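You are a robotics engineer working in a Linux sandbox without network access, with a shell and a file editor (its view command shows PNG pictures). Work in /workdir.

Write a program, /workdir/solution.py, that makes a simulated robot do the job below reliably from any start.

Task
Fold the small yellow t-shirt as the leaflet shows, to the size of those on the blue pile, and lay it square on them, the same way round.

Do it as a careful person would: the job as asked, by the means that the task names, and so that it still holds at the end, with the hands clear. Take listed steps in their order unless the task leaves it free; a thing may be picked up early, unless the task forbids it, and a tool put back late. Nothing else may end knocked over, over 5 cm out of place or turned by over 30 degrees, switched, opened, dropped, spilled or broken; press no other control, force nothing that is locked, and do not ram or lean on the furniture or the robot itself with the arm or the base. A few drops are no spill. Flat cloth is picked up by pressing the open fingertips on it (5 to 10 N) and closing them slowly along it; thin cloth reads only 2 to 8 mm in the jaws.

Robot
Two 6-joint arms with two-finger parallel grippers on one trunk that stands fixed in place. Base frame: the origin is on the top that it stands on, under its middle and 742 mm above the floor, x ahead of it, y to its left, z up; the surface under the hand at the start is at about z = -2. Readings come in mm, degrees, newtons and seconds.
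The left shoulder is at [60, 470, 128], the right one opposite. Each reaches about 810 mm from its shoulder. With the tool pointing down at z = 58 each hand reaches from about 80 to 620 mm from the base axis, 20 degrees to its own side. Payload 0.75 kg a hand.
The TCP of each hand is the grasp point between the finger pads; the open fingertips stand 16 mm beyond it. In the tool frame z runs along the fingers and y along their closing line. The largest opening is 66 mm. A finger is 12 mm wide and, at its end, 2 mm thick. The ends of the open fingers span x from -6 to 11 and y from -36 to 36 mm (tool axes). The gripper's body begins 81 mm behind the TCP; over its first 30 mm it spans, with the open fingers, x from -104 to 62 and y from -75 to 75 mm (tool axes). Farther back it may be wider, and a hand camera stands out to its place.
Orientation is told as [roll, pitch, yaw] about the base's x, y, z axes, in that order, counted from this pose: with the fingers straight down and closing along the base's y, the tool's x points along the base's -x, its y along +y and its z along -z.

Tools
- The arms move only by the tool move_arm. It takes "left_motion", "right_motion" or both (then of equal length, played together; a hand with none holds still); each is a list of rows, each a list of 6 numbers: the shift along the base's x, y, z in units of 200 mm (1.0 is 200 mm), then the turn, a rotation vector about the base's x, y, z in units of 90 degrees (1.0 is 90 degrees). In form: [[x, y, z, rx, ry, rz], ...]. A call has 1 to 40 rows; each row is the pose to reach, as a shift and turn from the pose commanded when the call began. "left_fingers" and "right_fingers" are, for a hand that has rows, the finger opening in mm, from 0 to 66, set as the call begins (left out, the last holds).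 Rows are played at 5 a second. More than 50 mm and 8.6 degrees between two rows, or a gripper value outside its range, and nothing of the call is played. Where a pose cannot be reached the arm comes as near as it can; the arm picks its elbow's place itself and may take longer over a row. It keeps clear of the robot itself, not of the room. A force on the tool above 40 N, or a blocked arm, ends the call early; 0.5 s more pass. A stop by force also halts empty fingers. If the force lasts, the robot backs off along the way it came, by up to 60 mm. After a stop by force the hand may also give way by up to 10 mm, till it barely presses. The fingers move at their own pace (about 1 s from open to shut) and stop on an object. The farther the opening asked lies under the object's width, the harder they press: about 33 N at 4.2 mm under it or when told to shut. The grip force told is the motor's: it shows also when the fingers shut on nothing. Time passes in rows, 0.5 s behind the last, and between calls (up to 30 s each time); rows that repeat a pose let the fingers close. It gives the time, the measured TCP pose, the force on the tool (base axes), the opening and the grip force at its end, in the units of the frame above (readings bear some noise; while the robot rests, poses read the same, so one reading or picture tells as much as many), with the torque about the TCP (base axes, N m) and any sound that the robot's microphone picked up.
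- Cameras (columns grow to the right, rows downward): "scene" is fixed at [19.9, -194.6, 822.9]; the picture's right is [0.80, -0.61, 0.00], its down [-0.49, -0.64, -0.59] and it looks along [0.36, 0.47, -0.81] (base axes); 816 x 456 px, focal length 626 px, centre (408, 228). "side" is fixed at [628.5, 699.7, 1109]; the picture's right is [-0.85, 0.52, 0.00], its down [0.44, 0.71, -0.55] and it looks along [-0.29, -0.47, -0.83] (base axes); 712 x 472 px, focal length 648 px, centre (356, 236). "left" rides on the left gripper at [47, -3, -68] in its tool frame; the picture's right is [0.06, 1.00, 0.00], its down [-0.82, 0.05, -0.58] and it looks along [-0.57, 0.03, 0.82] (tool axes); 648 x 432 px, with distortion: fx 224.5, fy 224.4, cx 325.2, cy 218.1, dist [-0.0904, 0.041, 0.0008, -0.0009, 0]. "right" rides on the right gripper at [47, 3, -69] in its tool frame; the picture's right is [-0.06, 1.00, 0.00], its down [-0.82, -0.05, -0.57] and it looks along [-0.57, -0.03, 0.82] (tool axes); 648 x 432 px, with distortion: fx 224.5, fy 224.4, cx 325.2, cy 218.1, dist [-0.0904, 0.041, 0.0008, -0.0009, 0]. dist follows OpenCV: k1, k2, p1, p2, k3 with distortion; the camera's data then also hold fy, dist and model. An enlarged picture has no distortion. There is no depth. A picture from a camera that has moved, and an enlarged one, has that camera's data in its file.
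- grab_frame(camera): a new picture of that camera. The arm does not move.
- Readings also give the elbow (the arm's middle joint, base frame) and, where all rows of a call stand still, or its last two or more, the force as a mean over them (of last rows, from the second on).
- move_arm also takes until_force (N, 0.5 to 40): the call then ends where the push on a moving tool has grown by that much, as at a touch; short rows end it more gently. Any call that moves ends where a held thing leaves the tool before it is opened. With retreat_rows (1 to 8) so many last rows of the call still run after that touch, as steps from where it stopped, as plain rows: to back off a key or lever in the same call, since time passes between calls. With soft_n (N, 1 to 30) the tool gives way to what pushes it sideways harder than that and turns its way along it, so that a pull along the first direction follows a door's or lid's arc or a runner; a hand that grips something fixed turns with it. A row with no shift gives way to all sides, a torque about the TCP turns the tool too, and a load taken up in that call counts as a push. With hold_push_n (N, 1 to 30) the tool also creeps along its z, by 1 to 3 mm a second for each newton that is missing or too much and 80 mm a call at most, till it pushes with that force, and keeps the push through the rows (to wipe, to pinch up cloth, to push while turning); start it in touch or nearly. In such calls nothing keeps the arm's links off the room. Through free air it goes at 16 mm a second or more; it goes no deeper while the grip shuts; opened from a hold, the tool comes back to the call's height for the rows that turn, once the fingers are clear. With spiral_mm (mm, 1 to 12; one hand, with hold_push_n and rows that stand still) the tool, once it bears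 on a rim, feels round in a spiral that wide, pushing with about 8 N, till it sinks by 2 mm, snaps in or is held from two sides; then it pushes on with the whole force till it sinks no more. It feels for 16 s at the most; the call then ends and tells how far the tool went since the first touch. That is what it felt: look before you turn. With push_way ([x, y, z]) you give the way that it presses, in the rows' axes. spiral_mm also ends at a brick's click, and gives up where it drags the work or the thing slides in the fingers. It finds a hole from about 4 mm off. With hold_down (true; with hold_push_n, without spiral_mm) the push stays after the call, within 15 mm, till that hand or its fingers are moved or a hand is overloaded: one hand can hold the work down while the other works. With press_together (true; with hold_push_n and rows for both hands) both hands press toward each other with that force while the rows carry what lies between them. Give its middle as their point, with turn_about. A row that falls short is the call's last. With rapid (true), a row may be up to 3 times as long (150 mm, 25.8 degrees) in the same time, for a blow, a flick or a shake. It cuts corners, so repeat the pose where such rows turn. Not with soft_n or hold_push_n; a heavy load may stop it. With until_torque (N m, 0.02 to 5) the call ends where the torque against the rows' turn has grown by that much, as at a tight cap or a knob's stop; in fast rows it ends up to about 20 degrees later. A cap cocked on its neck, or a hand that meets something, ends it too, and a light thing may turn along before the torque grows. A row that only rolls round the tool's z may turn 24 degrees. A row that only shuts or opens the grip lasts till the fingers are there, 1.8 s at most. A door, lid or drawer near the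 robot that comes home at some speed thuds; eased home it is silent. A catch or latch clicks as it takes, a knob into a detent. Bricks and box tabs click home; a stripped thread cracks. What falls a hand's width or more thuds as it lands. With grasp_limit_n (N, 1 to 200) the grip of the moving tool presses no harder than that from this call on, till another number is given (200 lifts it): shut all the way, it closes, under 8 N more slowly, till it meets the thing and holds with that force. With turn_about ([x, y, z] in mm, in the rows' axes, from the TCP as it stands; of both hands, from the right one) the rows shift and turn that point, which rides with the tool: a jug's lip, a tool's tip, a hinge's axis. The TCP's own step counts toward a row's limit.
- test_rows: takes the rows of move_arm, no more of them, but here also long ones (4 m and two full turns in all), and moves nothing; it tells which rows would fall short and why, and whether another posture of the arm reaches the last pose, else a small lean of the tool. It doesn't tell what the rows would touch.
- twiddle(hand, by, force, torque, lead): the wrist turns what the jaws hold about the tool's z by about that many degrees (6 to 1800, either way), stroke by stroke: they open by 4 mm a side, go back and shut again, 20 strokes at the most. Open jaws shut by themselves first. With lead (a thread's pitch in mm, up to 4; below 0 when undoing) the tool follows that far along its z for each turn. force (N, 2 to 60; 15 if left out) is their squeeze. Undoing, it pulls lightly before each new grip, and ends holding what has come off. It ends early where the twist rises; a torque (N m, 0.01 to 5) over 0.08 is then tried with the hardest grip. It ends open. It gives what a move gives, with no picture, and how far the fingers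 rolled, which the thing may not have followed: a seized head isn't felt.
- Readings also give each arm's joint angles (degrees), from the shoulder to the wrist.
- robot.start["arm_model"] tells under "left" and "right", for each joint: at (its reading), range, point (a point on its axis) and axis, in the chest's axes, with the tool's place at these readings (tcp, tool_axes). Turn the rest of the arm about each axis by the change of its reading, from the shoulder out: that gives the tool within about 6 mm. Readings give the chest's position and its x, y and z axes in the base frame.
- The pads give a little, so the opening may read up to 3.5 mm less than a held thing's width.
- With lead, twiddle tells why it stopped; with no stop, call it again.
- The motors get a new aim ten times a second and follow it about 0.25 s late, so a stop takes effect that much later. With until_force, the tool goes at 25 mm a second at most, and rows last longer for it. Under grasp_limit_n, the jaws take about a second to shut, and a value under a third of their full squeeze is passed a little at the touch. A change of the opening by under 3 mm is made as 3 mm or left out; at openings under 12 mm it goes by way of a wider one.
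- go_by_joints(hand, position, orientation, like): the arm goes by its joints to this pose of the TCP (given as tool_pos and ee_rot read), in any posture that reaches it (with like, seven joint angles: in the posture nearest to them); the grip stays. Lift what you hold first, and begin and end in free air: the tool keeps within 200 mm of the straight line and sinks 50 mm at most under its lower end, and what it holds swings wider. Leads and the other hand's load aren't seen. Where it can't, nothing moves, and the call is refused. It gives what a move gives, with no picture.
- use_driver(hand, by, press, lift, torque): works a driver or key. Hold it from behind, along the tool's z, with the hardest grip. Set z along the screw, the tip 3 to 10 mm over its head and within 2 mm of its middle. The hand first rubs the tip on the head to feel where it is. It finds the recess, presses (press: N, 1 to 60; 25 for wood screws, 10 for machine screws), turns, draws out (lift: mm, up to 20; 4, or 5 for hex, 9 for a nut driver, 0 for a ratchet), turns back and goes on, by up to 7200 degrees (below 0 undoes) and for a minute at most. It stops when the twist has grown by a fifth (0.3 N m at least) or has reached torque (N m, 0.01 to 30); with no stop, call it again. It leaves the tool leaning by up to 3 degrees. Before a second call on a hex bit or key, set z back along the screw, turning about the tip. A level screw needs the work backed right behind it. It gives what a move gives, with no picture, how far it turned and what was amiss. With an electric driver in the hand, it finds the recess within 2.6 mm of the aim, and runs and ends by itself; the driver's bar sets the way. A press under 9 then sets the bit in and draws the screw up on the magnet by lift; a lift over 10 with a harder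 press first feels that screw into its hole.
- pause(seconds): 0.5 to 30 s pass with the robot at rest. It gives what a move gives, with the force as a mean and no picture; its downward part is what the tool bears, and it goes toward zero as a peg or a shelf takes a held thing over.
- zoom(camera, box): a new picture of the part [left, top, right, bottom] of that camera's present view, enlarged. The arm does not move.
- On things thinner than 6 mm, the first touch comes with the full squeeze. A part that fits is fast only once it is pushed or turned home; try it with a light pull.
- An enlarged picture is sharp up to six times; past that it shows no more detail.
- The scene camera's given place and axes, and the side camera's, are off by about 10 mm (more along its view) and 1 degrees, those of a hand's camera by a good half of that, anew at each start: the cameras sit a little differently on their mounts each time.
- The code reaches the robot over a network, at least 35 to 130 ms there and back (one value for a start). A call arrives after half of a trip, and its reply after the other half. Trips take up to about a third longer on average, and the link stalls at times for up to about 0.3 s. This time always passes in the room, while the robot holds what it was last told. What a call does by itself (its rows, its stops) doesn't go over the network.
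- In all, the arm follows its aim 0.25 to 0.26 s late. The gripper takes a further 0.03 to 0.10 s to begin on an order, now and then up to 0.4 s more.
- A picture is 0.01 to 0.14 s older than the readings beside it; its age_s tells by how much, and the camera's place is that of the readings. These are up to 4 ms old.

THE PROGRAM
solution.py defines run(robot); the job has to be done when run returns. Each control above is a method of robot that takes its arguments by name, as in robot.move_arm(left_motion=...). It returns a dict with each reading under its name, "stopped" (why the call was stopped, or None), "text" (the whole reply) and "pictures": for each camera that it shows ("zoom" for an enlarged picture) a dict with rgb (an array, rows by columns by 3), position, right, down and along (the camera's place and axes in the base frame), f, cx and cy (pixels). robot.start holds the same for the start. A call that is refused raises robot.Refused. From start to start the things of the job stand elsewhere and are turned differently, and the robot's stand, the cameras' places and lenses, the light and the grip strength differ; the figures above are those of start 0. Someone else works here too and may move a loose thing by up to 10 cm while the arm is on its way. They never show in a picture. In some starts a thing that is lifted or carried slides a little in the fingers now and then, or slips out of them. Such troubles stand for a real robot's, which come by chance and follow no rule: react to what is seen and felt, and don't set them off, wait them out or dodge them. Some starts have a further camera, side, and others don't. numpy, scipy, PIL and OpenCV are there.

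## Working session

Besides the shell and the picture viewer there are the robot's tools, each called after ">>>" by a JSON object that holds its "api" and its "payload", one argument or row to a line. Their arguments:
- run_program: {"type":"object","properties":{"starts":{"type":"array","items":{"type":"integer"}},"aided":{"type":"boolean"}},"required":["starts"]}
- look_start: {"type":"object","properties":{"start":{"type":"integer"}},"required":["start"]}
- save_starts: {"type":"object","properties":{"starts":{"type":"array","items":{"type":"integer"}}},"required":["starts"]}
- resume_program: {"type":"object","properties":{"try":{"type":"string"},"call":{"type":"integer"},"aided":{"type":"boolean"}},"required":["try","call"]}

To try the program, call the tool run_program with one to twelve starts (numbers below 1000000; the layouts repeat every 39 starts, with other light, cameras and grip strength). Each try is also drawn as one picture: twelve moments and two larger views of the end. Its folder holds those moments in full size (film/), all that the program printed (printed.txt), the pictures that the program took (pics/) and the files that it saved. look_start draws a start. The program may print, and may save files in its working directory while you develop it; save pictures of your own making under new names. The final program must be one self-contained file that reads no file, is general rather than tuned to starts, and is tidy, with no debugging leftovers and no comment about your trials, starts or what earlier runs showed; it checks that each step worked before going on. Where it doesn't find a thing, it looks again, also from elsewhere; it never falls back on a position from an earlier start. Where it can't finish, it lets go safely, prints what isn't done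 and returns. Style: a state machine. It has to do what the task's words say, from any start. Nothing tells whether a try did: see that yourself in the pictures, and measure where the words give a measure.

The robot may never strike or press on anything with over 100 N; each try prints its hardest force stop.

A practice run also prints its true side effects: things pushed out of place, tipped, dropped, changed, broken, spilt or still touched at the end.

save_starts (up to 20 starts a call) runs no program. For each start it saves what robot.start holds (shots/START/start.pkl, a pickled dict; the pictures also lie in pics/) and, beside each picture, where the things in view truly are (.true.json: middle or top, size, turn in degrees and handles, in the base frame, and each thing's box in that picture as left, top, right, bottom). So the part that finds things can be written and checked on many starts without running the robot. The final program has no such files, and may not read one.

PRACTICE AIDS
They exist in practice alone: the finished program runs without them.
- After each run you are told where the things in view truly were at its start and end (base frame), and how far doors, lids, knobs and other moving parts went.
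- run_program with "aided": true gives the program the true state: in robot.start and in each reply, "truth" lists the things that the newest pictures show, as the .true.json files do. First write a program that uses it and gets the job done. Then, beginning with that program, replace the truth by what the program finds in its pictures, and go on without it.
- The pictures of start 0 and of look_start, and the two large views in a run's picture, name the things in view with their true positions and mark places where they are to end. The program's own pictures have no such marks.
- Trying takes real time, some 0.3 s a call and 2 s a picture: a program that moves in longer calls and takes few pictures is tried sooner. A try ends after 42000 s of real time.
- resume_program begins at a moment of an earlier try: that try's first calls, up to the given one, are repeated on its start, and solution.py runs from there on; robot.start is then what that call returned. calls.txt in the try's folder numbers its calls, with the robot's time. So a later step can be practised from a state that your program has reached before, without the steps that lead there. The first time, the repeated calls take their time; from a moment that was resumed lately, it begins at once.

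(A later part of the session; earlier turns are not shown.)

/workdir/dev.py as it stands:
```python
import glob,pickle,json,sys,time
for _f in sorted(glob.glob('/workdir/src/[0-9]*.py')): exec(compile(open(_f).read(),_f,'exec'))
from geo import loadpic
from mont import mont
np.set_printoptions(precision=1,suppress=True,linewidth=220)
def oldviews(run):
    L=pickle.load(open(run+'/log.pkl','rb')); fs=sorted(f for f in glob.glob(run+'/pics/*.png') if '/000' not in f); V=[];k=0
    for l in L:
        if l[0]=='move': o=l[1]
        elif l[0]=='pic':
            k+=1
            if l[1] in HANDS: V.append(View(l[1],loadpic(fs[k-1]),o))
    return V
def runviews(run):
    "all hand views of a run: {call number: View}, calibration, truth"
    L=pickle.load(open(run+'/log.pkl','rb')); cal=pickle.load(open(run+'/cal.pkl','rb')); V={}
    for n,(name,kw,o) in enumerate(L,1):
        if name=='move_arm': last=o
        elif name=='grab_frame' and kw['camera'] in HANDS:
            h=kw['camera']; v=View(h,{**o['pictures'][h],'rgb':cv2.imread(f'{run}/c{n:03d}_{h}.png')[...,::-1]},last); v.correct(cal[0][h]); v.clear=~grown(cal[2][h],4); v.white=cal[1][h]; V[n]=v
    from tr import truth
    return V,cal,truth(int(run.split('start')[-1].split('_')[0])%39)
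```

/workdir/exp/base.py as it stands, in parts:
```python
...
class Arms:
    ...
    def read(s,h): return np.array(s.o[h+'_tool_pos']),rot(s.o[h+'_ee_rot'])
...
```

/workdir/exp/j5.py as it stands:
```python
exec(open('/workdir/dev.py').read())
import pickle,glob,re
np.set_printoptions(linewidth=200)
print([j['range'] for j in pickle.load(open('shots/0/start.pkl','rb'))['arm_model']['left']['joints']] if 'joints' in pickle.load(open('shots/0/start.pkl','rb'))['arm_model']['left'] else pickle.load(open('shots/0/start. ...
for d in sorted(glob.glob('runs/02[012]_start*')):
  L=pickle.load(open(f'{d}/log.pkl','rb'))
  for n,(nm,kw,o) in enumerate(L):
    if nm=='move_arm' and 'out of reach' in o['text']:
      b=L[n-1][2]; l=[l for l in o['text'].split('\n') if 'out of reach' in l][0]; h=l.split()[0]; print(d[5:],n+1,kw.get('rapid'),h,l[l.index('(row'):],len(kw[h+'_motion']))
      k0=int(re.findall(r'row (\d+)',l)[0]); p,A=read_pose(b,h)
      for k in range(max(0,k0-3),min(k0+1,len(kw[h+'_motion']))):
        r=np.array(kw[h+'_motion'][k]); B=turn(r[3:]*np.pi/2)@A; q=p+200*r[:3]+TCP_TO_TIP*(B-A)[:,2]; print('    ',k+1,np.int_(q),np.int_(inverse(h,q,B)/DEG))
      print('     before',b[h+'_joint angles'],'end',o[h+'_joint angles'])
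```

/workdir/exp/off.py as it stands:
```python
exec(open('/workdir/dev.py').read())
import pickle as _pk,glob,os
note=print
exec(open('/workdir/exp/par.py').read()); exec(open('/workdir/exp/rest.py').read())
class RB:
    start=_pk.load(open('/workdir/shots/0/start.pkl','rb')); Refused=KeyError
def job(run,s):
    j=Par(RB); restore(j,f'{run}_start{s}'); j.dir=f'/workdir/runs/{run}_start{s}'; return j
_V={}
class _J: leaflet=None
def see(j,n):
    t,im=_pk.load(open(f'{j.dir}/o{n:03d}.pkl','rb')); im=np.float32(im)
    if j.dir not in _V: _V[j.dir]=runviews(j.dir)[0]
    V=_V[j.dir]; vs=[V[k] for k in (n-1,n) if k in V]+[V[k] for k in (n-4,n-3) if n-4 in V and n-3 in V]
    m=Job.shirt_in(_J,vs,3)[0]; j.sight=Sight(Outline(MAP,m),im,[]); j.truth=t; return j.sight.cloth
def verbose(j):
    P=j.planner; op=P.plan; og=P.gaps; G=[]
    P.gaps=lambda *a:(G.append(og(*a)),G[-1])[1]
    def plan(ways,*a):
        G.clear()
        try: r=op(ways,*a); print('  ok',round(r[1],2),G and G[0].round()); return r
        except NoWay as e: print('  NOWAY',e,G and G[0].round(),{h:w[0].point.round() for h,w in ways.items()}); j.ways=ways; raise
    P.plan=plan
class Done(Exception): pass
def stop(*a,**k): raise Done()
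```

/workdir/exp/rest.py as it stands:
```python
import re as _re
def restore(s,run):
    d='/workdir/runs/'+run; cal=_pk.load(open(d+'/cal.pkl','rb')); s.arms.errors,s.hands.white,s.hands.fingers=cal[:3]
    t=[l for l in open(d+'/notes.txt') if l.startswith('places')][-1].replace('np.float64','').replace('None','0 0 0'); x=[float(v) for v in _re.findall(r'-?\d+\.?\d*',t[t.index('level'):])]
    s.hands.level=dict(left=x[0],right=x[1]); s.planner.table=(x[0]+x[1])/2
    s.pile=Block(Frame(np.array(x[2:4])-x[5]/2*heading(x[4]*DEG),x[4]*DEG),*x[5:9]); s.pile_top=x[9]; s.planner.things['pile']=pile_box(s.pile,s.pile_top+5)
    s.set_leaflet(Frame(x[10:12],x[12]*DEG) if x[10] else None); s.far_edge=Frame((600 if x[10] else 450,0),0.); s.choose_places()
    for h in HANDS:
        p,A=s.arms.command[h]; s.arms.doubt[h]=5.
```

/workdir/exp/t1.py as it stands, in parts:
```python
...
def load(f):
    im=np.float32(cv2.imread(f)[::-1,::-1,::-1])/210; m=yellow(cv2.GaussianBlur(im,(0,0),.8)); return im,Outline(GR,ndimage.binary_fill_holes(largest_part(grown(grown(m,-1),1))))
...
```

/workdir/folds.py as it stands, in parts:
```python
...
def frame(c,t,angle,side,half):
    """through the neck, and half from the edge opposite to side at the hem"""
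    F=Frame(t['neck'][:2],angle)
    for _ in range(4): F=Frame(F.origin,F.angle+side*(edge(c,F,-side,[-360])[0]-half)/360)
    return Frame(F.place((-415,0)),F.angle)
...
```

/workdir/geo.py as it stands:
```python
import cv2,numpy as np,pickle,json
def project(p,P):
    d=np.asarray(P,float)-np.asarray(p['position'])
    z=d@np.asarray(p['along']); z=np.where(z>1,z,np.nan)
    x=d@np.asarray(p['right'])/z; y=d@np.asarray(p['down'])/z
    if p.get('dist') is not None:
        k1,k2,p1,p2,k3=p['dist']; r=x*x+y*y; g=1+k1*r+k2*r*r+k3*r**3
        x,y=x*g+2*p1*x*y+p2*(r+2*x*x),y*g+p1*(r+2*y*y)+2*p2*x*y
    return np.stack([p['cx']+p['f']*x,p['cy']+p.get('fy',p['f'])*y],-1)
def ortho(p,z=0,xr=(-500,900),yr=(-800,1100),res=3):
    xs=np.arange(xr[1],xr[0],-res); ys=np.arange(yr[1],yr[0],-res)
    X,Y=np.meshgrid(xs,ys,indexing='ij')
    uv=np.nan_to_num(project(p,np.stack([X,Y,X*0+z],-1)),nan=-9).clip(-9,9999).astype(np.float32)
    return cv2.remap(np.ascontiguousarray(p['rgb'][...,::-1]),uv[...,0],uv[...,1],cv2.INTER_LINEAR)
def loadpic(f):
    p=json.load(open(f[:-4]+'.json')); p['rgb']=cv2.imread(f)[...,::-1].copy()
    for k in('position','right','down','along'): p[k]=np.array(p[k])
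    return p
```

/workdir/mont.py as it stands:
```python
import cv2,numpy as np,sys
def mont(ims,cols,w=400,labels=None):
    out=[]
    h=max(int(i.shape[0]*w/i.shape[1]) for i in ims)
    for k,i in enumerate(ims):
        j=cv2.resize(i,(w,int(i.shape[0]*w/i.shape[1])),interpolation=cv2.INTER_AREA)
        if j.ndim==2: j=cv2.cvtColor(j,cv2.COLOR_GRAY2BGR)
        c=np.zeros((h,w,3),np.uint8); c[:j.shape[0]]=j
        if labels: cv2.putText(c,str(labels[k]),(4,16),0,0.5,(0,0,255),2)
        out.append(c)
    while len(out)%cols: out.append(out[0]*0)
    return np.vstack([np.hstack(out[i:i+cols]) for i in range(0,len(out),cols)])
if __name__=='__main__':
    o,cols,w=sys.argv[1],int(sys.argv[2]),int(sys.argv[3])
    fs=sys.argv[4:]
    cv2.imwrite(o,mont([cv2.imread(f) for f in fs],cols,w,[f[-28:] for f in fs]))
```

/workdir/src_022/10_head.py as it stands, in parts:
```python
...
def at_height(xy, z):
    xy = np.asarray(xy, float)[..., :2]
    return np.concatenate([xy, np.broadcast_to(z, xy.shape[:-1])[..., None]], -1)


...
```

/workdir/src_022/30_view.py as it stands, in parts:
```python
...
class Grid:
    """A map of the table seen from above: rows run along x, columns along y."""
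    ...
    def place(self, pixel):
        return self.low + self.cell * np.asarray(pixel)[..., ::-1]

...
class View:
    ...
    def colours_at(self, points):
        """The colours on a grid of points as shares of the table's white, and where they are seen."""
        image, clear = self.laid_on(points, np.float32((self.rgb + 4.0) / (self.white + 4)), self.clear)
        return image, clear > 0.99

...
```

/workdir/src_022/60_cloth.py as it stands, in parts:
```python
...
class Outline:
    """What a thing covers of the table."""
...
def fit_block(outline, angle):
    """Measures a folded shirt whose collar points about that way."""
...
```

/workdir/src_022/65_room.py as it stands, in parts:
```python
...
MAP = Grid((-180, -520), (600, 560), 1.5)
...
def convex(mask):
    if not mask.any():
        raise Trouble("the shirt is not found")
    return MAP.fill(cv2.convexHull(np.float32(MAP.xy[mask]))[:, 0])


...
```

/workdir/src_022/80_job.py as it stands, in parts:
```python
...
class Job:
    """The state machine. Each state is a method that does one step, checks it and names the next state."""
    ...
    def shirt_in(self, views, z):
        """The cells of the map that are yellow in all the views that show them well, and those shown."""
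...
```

```bash
cd /workdir && sed -i "s/b=L\[n-1\]\[2\];/b=[x[2] for x in L[:n] if x[0]=='move_arm'][-1];/; s/02\[012\]/02[12]/" exp/j5.py && python3 exp/j5.py | cut -c1-250; python3 -c "
import pickle;m=pickle.load(open('shots/0/start.pkl','rb'))['arm_model']['left'];print(m)"
```

```text
{'at': [19.44, -16.32, 0.0, 82.16, -0.01, 114.61, 19.4], 'range': [[-175.0, 175.0], [-104.0, 70.0], [0.0, 0.0], [2.0, 178.0], [-175.0, 175.0], [-105.0, 126.0], [-175.0, 175.0]], 'point': [[60.0, 470.0, -48.0], [60.0, 470.0, 0.0], [60.0, 470.0, 0.0], 
021_start1327 90 True left (row 14: joint 5 at its end (1 is at the shoulder); short by 12.0 mm and 3.0 degrees) 14
     12 [136 235 417] [-72  -2  50   0 122  -6]
     13 [ 84 241 444] [-84  -4  46   0 123  -5]
     14 [ 39 260 469] [-96  -6  42   1 125  -4]
     before [39.0, 36.4, 0.0, 77.4, 1.3, 68.2, -27.8] end [92.6, -15.6, 0.0, 53.2, -1.4, 125.8, 4.2]
021_start1342 155 None right (row 3: the arm would meet the robot's body; short by 12.0 mm and 0.0 degrees) 13
     1 [ 44 211  45] [ 93  57  48 -13  35  43]
     2 [ 35 216  43] [ 94  58  46 -13  36  44]
     3 [ 26 220  42] [ 95  60  43 -14  37  45]
     4 [ 17 226  41] [ 96  61  40 -14  39  45]
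     before [92.8, 44.8, 0.0, 62.1, -12.5, 34.5, 42.1] end [94.4, 46.3, 0.0, 59.4, -13.3, 35.8, 43.7]
022_start1372 112 True left (row 14: joint 5 at its end (1 is at the shoulder); short by 26.0 mm and 5.0 degrees) 14
     12 [ 88 252 419] [-78  -6  54  -5 123   7]
     13 [ 30 251 445] [-93  -5  47  -5 124   4]
     14 [-24 267 470] [-108   -4   40   -5  125    1]
     before [33.2, 32.8, 0.0, 84.3, 2.9, 65.3, -29.5] end [101.4, -15.6, 0.0, 54.7, 5.2, 125.5, -3.4]
022_start1377 101 True left (row 7: joint 5 at its end (1 is at the shoulder); short by 8.0 mm and 4.0 degrees) 23
     5 [  7 262 420] [-86  -5  55 -22 126 -31]
     6 [ 30 262 396] [-75  -6  63 -27 126 -36]
     7 [ 51 266 375] [-64  -7  71 -32 126 -40]
     8 [ 74 267 351] [-59  -7  76 -30 124 -32]
     before [88.9, -15.2, 0.0, 53.8, 23.6, 124.1, 9.7] end [68.4, -19.5, 0.0, 80.6, 31.2, 125.8, 39.3]
022_start1382 69 True right (row 12: joint 5 at its end (1 is at the shoulder); short by 43.0 mm and 5.0 degrees) 15
     10 [ 149 -352  291] [ 50 -11  89   1 124 119]
     11 [ 112 -321  310] [ 61 -11  85   8 125 128]
     12 [  66 -304  331] [ 72 -11  80  14 125 137]
     13 [  26 -269  349] [ 82  -7  73  18 122 145]
     before [-0.1, 6.9, 0.0, 126.4, 0.3, 49.4, 42.2] end [63.6, -22.1, 0.0, 96.3, 8.3, 125.5, 129.9]
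022_start1388 49 True right (row 2: joint 5 at its end (1 is at the shoulder); short by 51.0 mm and 7.0 degrees) 2
     1 [ 227 -227  345] [ 54  11  52   1 125  -4]
     2 [ 224 -258  383] [ 51   6  49   1 127  -4]
     before [57.8, 6.3, 0.0, 65.8, 1.3, 124.1, -4.1] end [54.8, 2.0, 0.0, 64.0, 0.9, 125.5, -4.2]
{'at': [19.44, -16.32, 0.0, 82.16, -0.01, 114.61, 19.4], 'range': [[-175.0, 175.0], [-104.0, 70.0], [0.0, 0.0], [2.0, 178.0], [-175.0, 175.0], [-105.0, 126.0], [-175.0, 175.0]], 'point': [[60.0, 470.0, -48.0], [60.0, 470.0, 0.0], [60.0, 470.0, 0.0], [34.4, 479.0, 304.7], [206.5, 418.3, 386.5], [292.5, 387.9, 427.5], [291.7, 388.2, 322.7]], 'axis': [[0.0, 0.0, -1.0], [0.3328, 0.943, 0.0], [0.0, 0.0, 0.0], [0.3328, 0.943, 0.0], [-0.8604, 0.3037, -0.4093], [0.3328, 0.943, 0.0001], [0.0073, -0.0027, 1.0]], 'slides': [False, False, False, False, False, False, False], 'tcp': [291.1, 388.5, 227.7], 'tool_axes': [[-1.0, -0.0002, 0.0065], [-0.0002, 1.0, 0.0027], [-0.0065, 0.0027, -1.0]]}
```

```bash
cd /workdir && grep -n "def runviews" -A14 dev.py; cat > exp/laid.py <<'E'
# all looks at a laid shirt: (name, view, pile, pile_top, truth)
exec(open('/workdir/exp/off.py').read())
def laid(runs):
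  out=[]
  for d in sorted(sum((glob.glob(f'runs/{r}_start*') for r in runs),[])):
    n=0; ns=[]
    for l in open(d+'/notes.txt'):
        if l[0]=='#': n=int(l.split()[0][1:])
        if l.startswith('BLOCK laid'): ns.append(n)
    if not ns: continue
    j=job(d[5:8],d.split('start')[-1]); V=runviews(d)[0]; L=pickle.load(open(d+'/log.pkl','rb'))
    for n in ns:
        n=max(k for k in V if k<=n); out.append((f'{d[-4:]}/{n}',V[n],j.pile,j.pile_top,L[n-1][2].get('truth'),V))
  return out
E
cat > exp/l1.py <<'E'
exec(open('/workdir/exp/laid.py').read())
ims=[]
for name,view,pile,top,T,V in laid(['021','022']):
    z=top+20
    try: b=fit_block(Outline(MAP,convex(Job.shirt_in(_J,[view],z)[0])),pile.frame.angle)
    except Trouble: continue
    if b.length>260: continue
    G=Grid((110,-110),(240,110),.7); im=view.colours_at(at_height(b.frame.place(G.xy),z))[0]
    a=np.uint8(np.clip(im[::-1,::-1,::-1]*230,0,255)).copy(); y=[t for t in T if 'yellow' in t['name']][0]; cv2.putText(a,name+' %d'%(y['top_z']-top),(2,12),0,.4,(0,0,255),1); ims.append(a)
while len(ims)%6: ims.append(ims[0]*0)
cv2.imwrite('v/a.png',np.vstack([np.hstack(ims[i:i+6]) for i in range(0,len(ims),6)]))
E
python3 exp/l1.py
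```

```text
14:def runviews(run):
15-    "all hand views of a run: {call number: View}, calibration, truth"
16-    L=pickle.load(open(run+'/log.pkl','rb')); cal=pickle.load(open(run+'/cal.pkl','rb')); V={}
17-    for n,(name,kw,o) in enumerate(L,1):
18-        if name=='move_arm': last=o
19-        elif name=='grab_frame' and kw['camera'] in HANDS:
20-            h=kw['camera']; v=View(h,{**o['pictures'][h],'rgb':cv2.imread(f'{run}/c{n:03d}_{h}.png')[...,::-1]},last); v.correct(cal[0][h]); v.clear=~grown(cal[2][h],4); v.white=cal[1][h]; V[n]=v
21-    from tr import truth
22-    return V,cal,truth(int(run.split('start')[-1].split('_')[0])%39)
```

View /workdir/v/a.png

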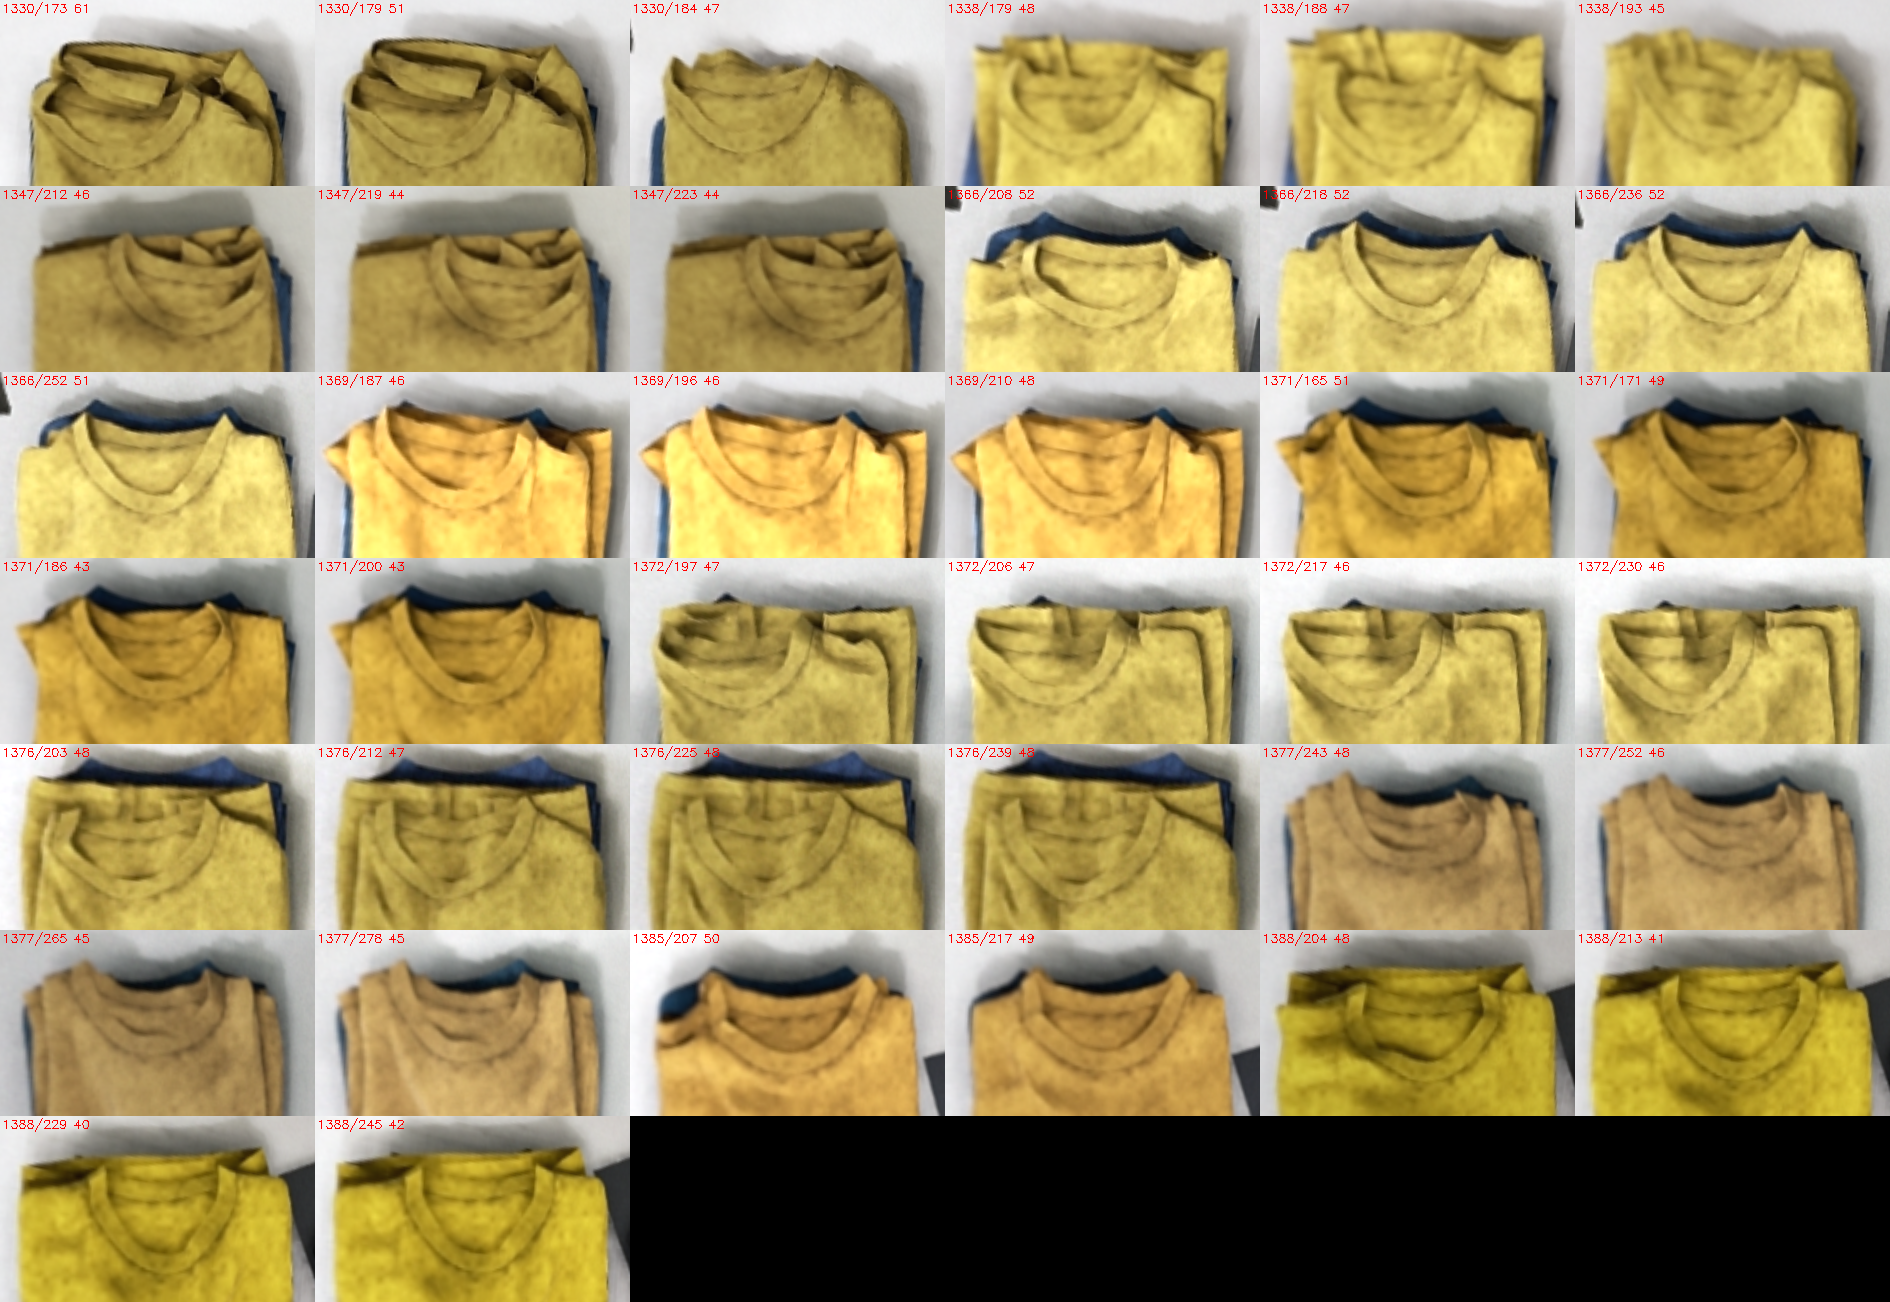

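```bash
cd /workdir && cat chain.py ed.py dev.py; sed -n 1,62p src/10_head.py
```

```text
# plans the chain spread..carry in each layout with drawn outlines, no pictures
import sys; _a=sys.argv[1:]; __name__='y'; exec(open('exp/lay.py').read()); import traceback as tb
def note(*a): pass
exec(open('exp/par.py').read()); Rot=Rotation
st=pickle.load(open('shots/0/start.pkl','rb')); sym=lambda T:np.r_[np.array(T),np.array(T)[::-1]*[1,-1]]
HF=np.array([(0,155),(245,155),(243,205),(318,252),(375,155),(425,50)]); H2=HALF_STRIP
class R:
    class Refused(Exception): pass
    start=st
    def __init__(s): s.o=dict(st,pictures={}); s.lim=0
    def move_arm(s,**kw):
        o=s.o=dict(s.o); o['stopped']=None
        for h in HANDS:
            if h+'_motion' in kw:
                p0=np.array(o[h+'_tool_pos']); r0=Rot.from_euler('xyz',o[h+'_ee_rot'],degrees=True)
                for r in np.array(kw[h+'_motion'])[-1:]:
                    o[h+'_tool_pos']=list(p0+200*r[:3]); o[h+'_ee_rot']=list((Rot.from_rotvec(r[3:]*np.pi/2)*r0).as_euler('xyz',degrees=True))
                P=read_pose(o,h)[0]; o[h+'_ft_force']=[0,0,12*(P[2]<s.job.ground(h,P))]
                if h+'_fingers' in kw: o[h+'_gripper_width']=max(3,kw[h+'_fingers'])
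        return o
Arms.pressed=lambda *a:None
class C(Par):
    def look(s,*a): s.sight=Sight(Outline(MAP,MAP.fill(s.f.place(s.shape))),None,None); return s.sight.cloth
    def snap(s): s.tools.append([s.arms.pose(h)[1] for h in HANDS])
    def snap2(s): pass
    def look_at_pile(s): pass
    def make_way(s,*a):
        r=Job.make_way(s,*a)
        if r: s.f=Frame(s.hem.origin+rng.normal(0,5,2),s.hem.angle+rng.normal(0,.03)); s.out+=' >(%d %d %d)'%(*s.f.origin,s.f.angle/DEG)
        return r
    def fold_over(s,p,c,f):
        Job.fold_over(s,p,c,f); s.out+=' F%d'%len(p)
        if f is s.HEM_FOLD: s.shape=sym([(208,90),(408,90),(425,50)])
        else: s.half[-np.sign(c@s.f.across)]=H2; s.shape=np.r_[s.half[1],s.half[-1][::-1]*[1,-1]]
def make(n):
    pile,leaf,l2,P,room=setup(n,500); r=R(); j=r.job=C(r); j.planner.things=P.things; j.pile,j.pile_top,j.leaflet=pile,35,l2; j.hands.level=dict.fromkeys(HANDS,0.); j.out=''; j.tools=[]
    j.far_edge=Frame((600 if leaf else 455,0),0); j.choose_places(); old=j.hands.plan_anew
    j.arms.play({h:[parked(h)] for h in HANDS}); return j
def one(n):
    global rng; rng=np.random.default_rng(n)
    if scene(n%39)[0] is None: return
    j=make(n%39); g=j.places['flat'][0].frame; j.hem=j.f=Frame(g.origin+rng.normal(0,6,2),g.angle+rng.normal(0,.03)); j.out='%.1f'%j.places['flat'][0].cost; t=time.time()
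    try:
        j.shape=sym(HF); j.half={1:HF,-1:HF}; j.look(); j.hem=j.f; s=j.fold_side
        while s!=j.check_pile: s=s()
        j.out+=' '+' '.join('['+' '.join('%d/%d/%d'%(np.arcsin(T[k][:2,2]@fr.across*np.sign(fr.across[1]))/DEG,np.arctan2(T[k][:2,2]@j.pile.frame.along,-T[k][2,2])/DEG,np.arcsin(T[k][:2,1]@fr.across)/DEG) for T,fr in zip(j.tools,[j.f,j.pile.frame,j.pile.frame]))+']' for k in(0,1))
    except Trouble as e: j.out+=' !! %s %s'%(e,[f.name for f in tb.extract_tb(e.__traceback__)][1:])
    print(n,'%.0fs'%(time.time()-t),j.out,flush=True)
if _a:
    import multiprocessing as mp
    ns=list(range(39)) if _a==['all'] else list(map(int,_a)); k=int(__import__('os').fork()>0)
    for n in ns[k::2]: one(n)
    if k: __import__('os').wait()
def sub(f,a,b):
    import glob
    f=glob.glob('/workdir/src/'+f+'*')[0] if f[0].isdigit() else f
    s=open(f).read(); assert s.count(a)==1,(f,a,s.count(a)); open(f,'w').write(s.replace(a,b))

def cut(f,a,b,new):
    import glob
    f=glob.glob('/workdir/src/'+f+'*')[0] if f[0].isdigit() else f
    s=open(f).read(); assert s.count(a)==1,(f,a,s.count(a)); i=s.index(a); j=s.index(b,i); open(f,'w').write(s[:i]+new+s[j:])
import glob,pickle,json,sys,time
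for _f in sorted(glob.glob('/workdir/src/[0-9]*.py')): exec(compile(open(_f).read(),_f,'exec'))
from geo import loadpic
from mont import mont
np.set_printoptions(precision=1,suppress=True,linewidth=220)
def oldviews(run):
    L=pickle.load(open(run+'/log.pkl','rb')); fs=sorted(f for f in glob.glob(run+'/pics/*.png') if '/000' not in f); V=[];k=0
    for l in L:
        if l[0]=='move': o=l[1]
        elif l[0]=='pic':
            k+=1
            if l[1] in HANDS: V.append(View(l[1],loadpic(fs[k-1]),o))
    return V
def runviews(run):
    "all hand views of a run: {call number: View}, calibration, truth"
    L=pickle.load(open(run+'/log.pkl','rb')); cal=pickle.load(open(run+'/cal.pkl','rb')); V={}
    for n,(name,kw,o) in enumerate(L,1):
        if name=='move_arm': last=o
        elif name=='grab_frame' and kw['camera'] in HANDS:
            h=kw['camera']; v=View(h,{**o['pictures'][h],'rgb':cv2.imread(f'{run}/c{n:03d}_{h}.png')[...,::-1]},last); v.correct(cal[0][h]); v.clear=~grown(cal[2][h],4); v.white=cal[1][h]; V[n]=v
    from tr import truth
    return V,cal,truth(int(run.split('start')[-1].split('_')[0])%39)
"""Folds the yellow t-shirt as the leaflet shows and lays it on the blue pile.

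Lengths are in mm and in the base frame, angles in radians unless a name says otherwise.
A pose is a pair (point between the fingertips, tool axes as columns).
"""
import contextlib
import itertools
from collections import namedtuple

import cv2
import numpy as np
from scipy import ndimage
from scipy.optimize import least_squares
from scipy.spatial.transform import Rotation
from scipy.stats import theilslopes

HANDS = ("left", "right")
OTHER = {"left": "right", "right": "left"}
SIDE = {"left": 1.0, "right": -1.0}
UP = np.array([0.0, 0.0, 1.0])
DEG = np.pi / 180


# ---------------------------------------------------------------- small geometry

def norm(v):
    return np.linalg.norm(v, axis=-1)


def unit(v):
    v = np.asarray(v, float)
    return v / (norm(v)[..., None] + 1e-12)


def heading(angle):
    return np.array([np.cos(angle), np.sin(angle)])


def bearing(v):
    return np.arctan2(v[1], v[0])


def normal(v):
    return np.array([-v[1], v[0]])


def wrap(angle):
    return (angle + np.pi) % (2 * np.pi) - np.pi


def at_height(xy, z):
    xy = np.asarray(xy, float)[..., :2]
    return np.concatenate([xy, np.broadcast_to(z, xy.shape[:-1])[..., None]], -1)


def turn(vector):
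    return Rotation.from_rotvec(vector).as_matrix()


def turn_between(first, second):
    return Rotation.from_matrix(second @ np.swapaxes(first, -1, -2)).as_rotvec()
```

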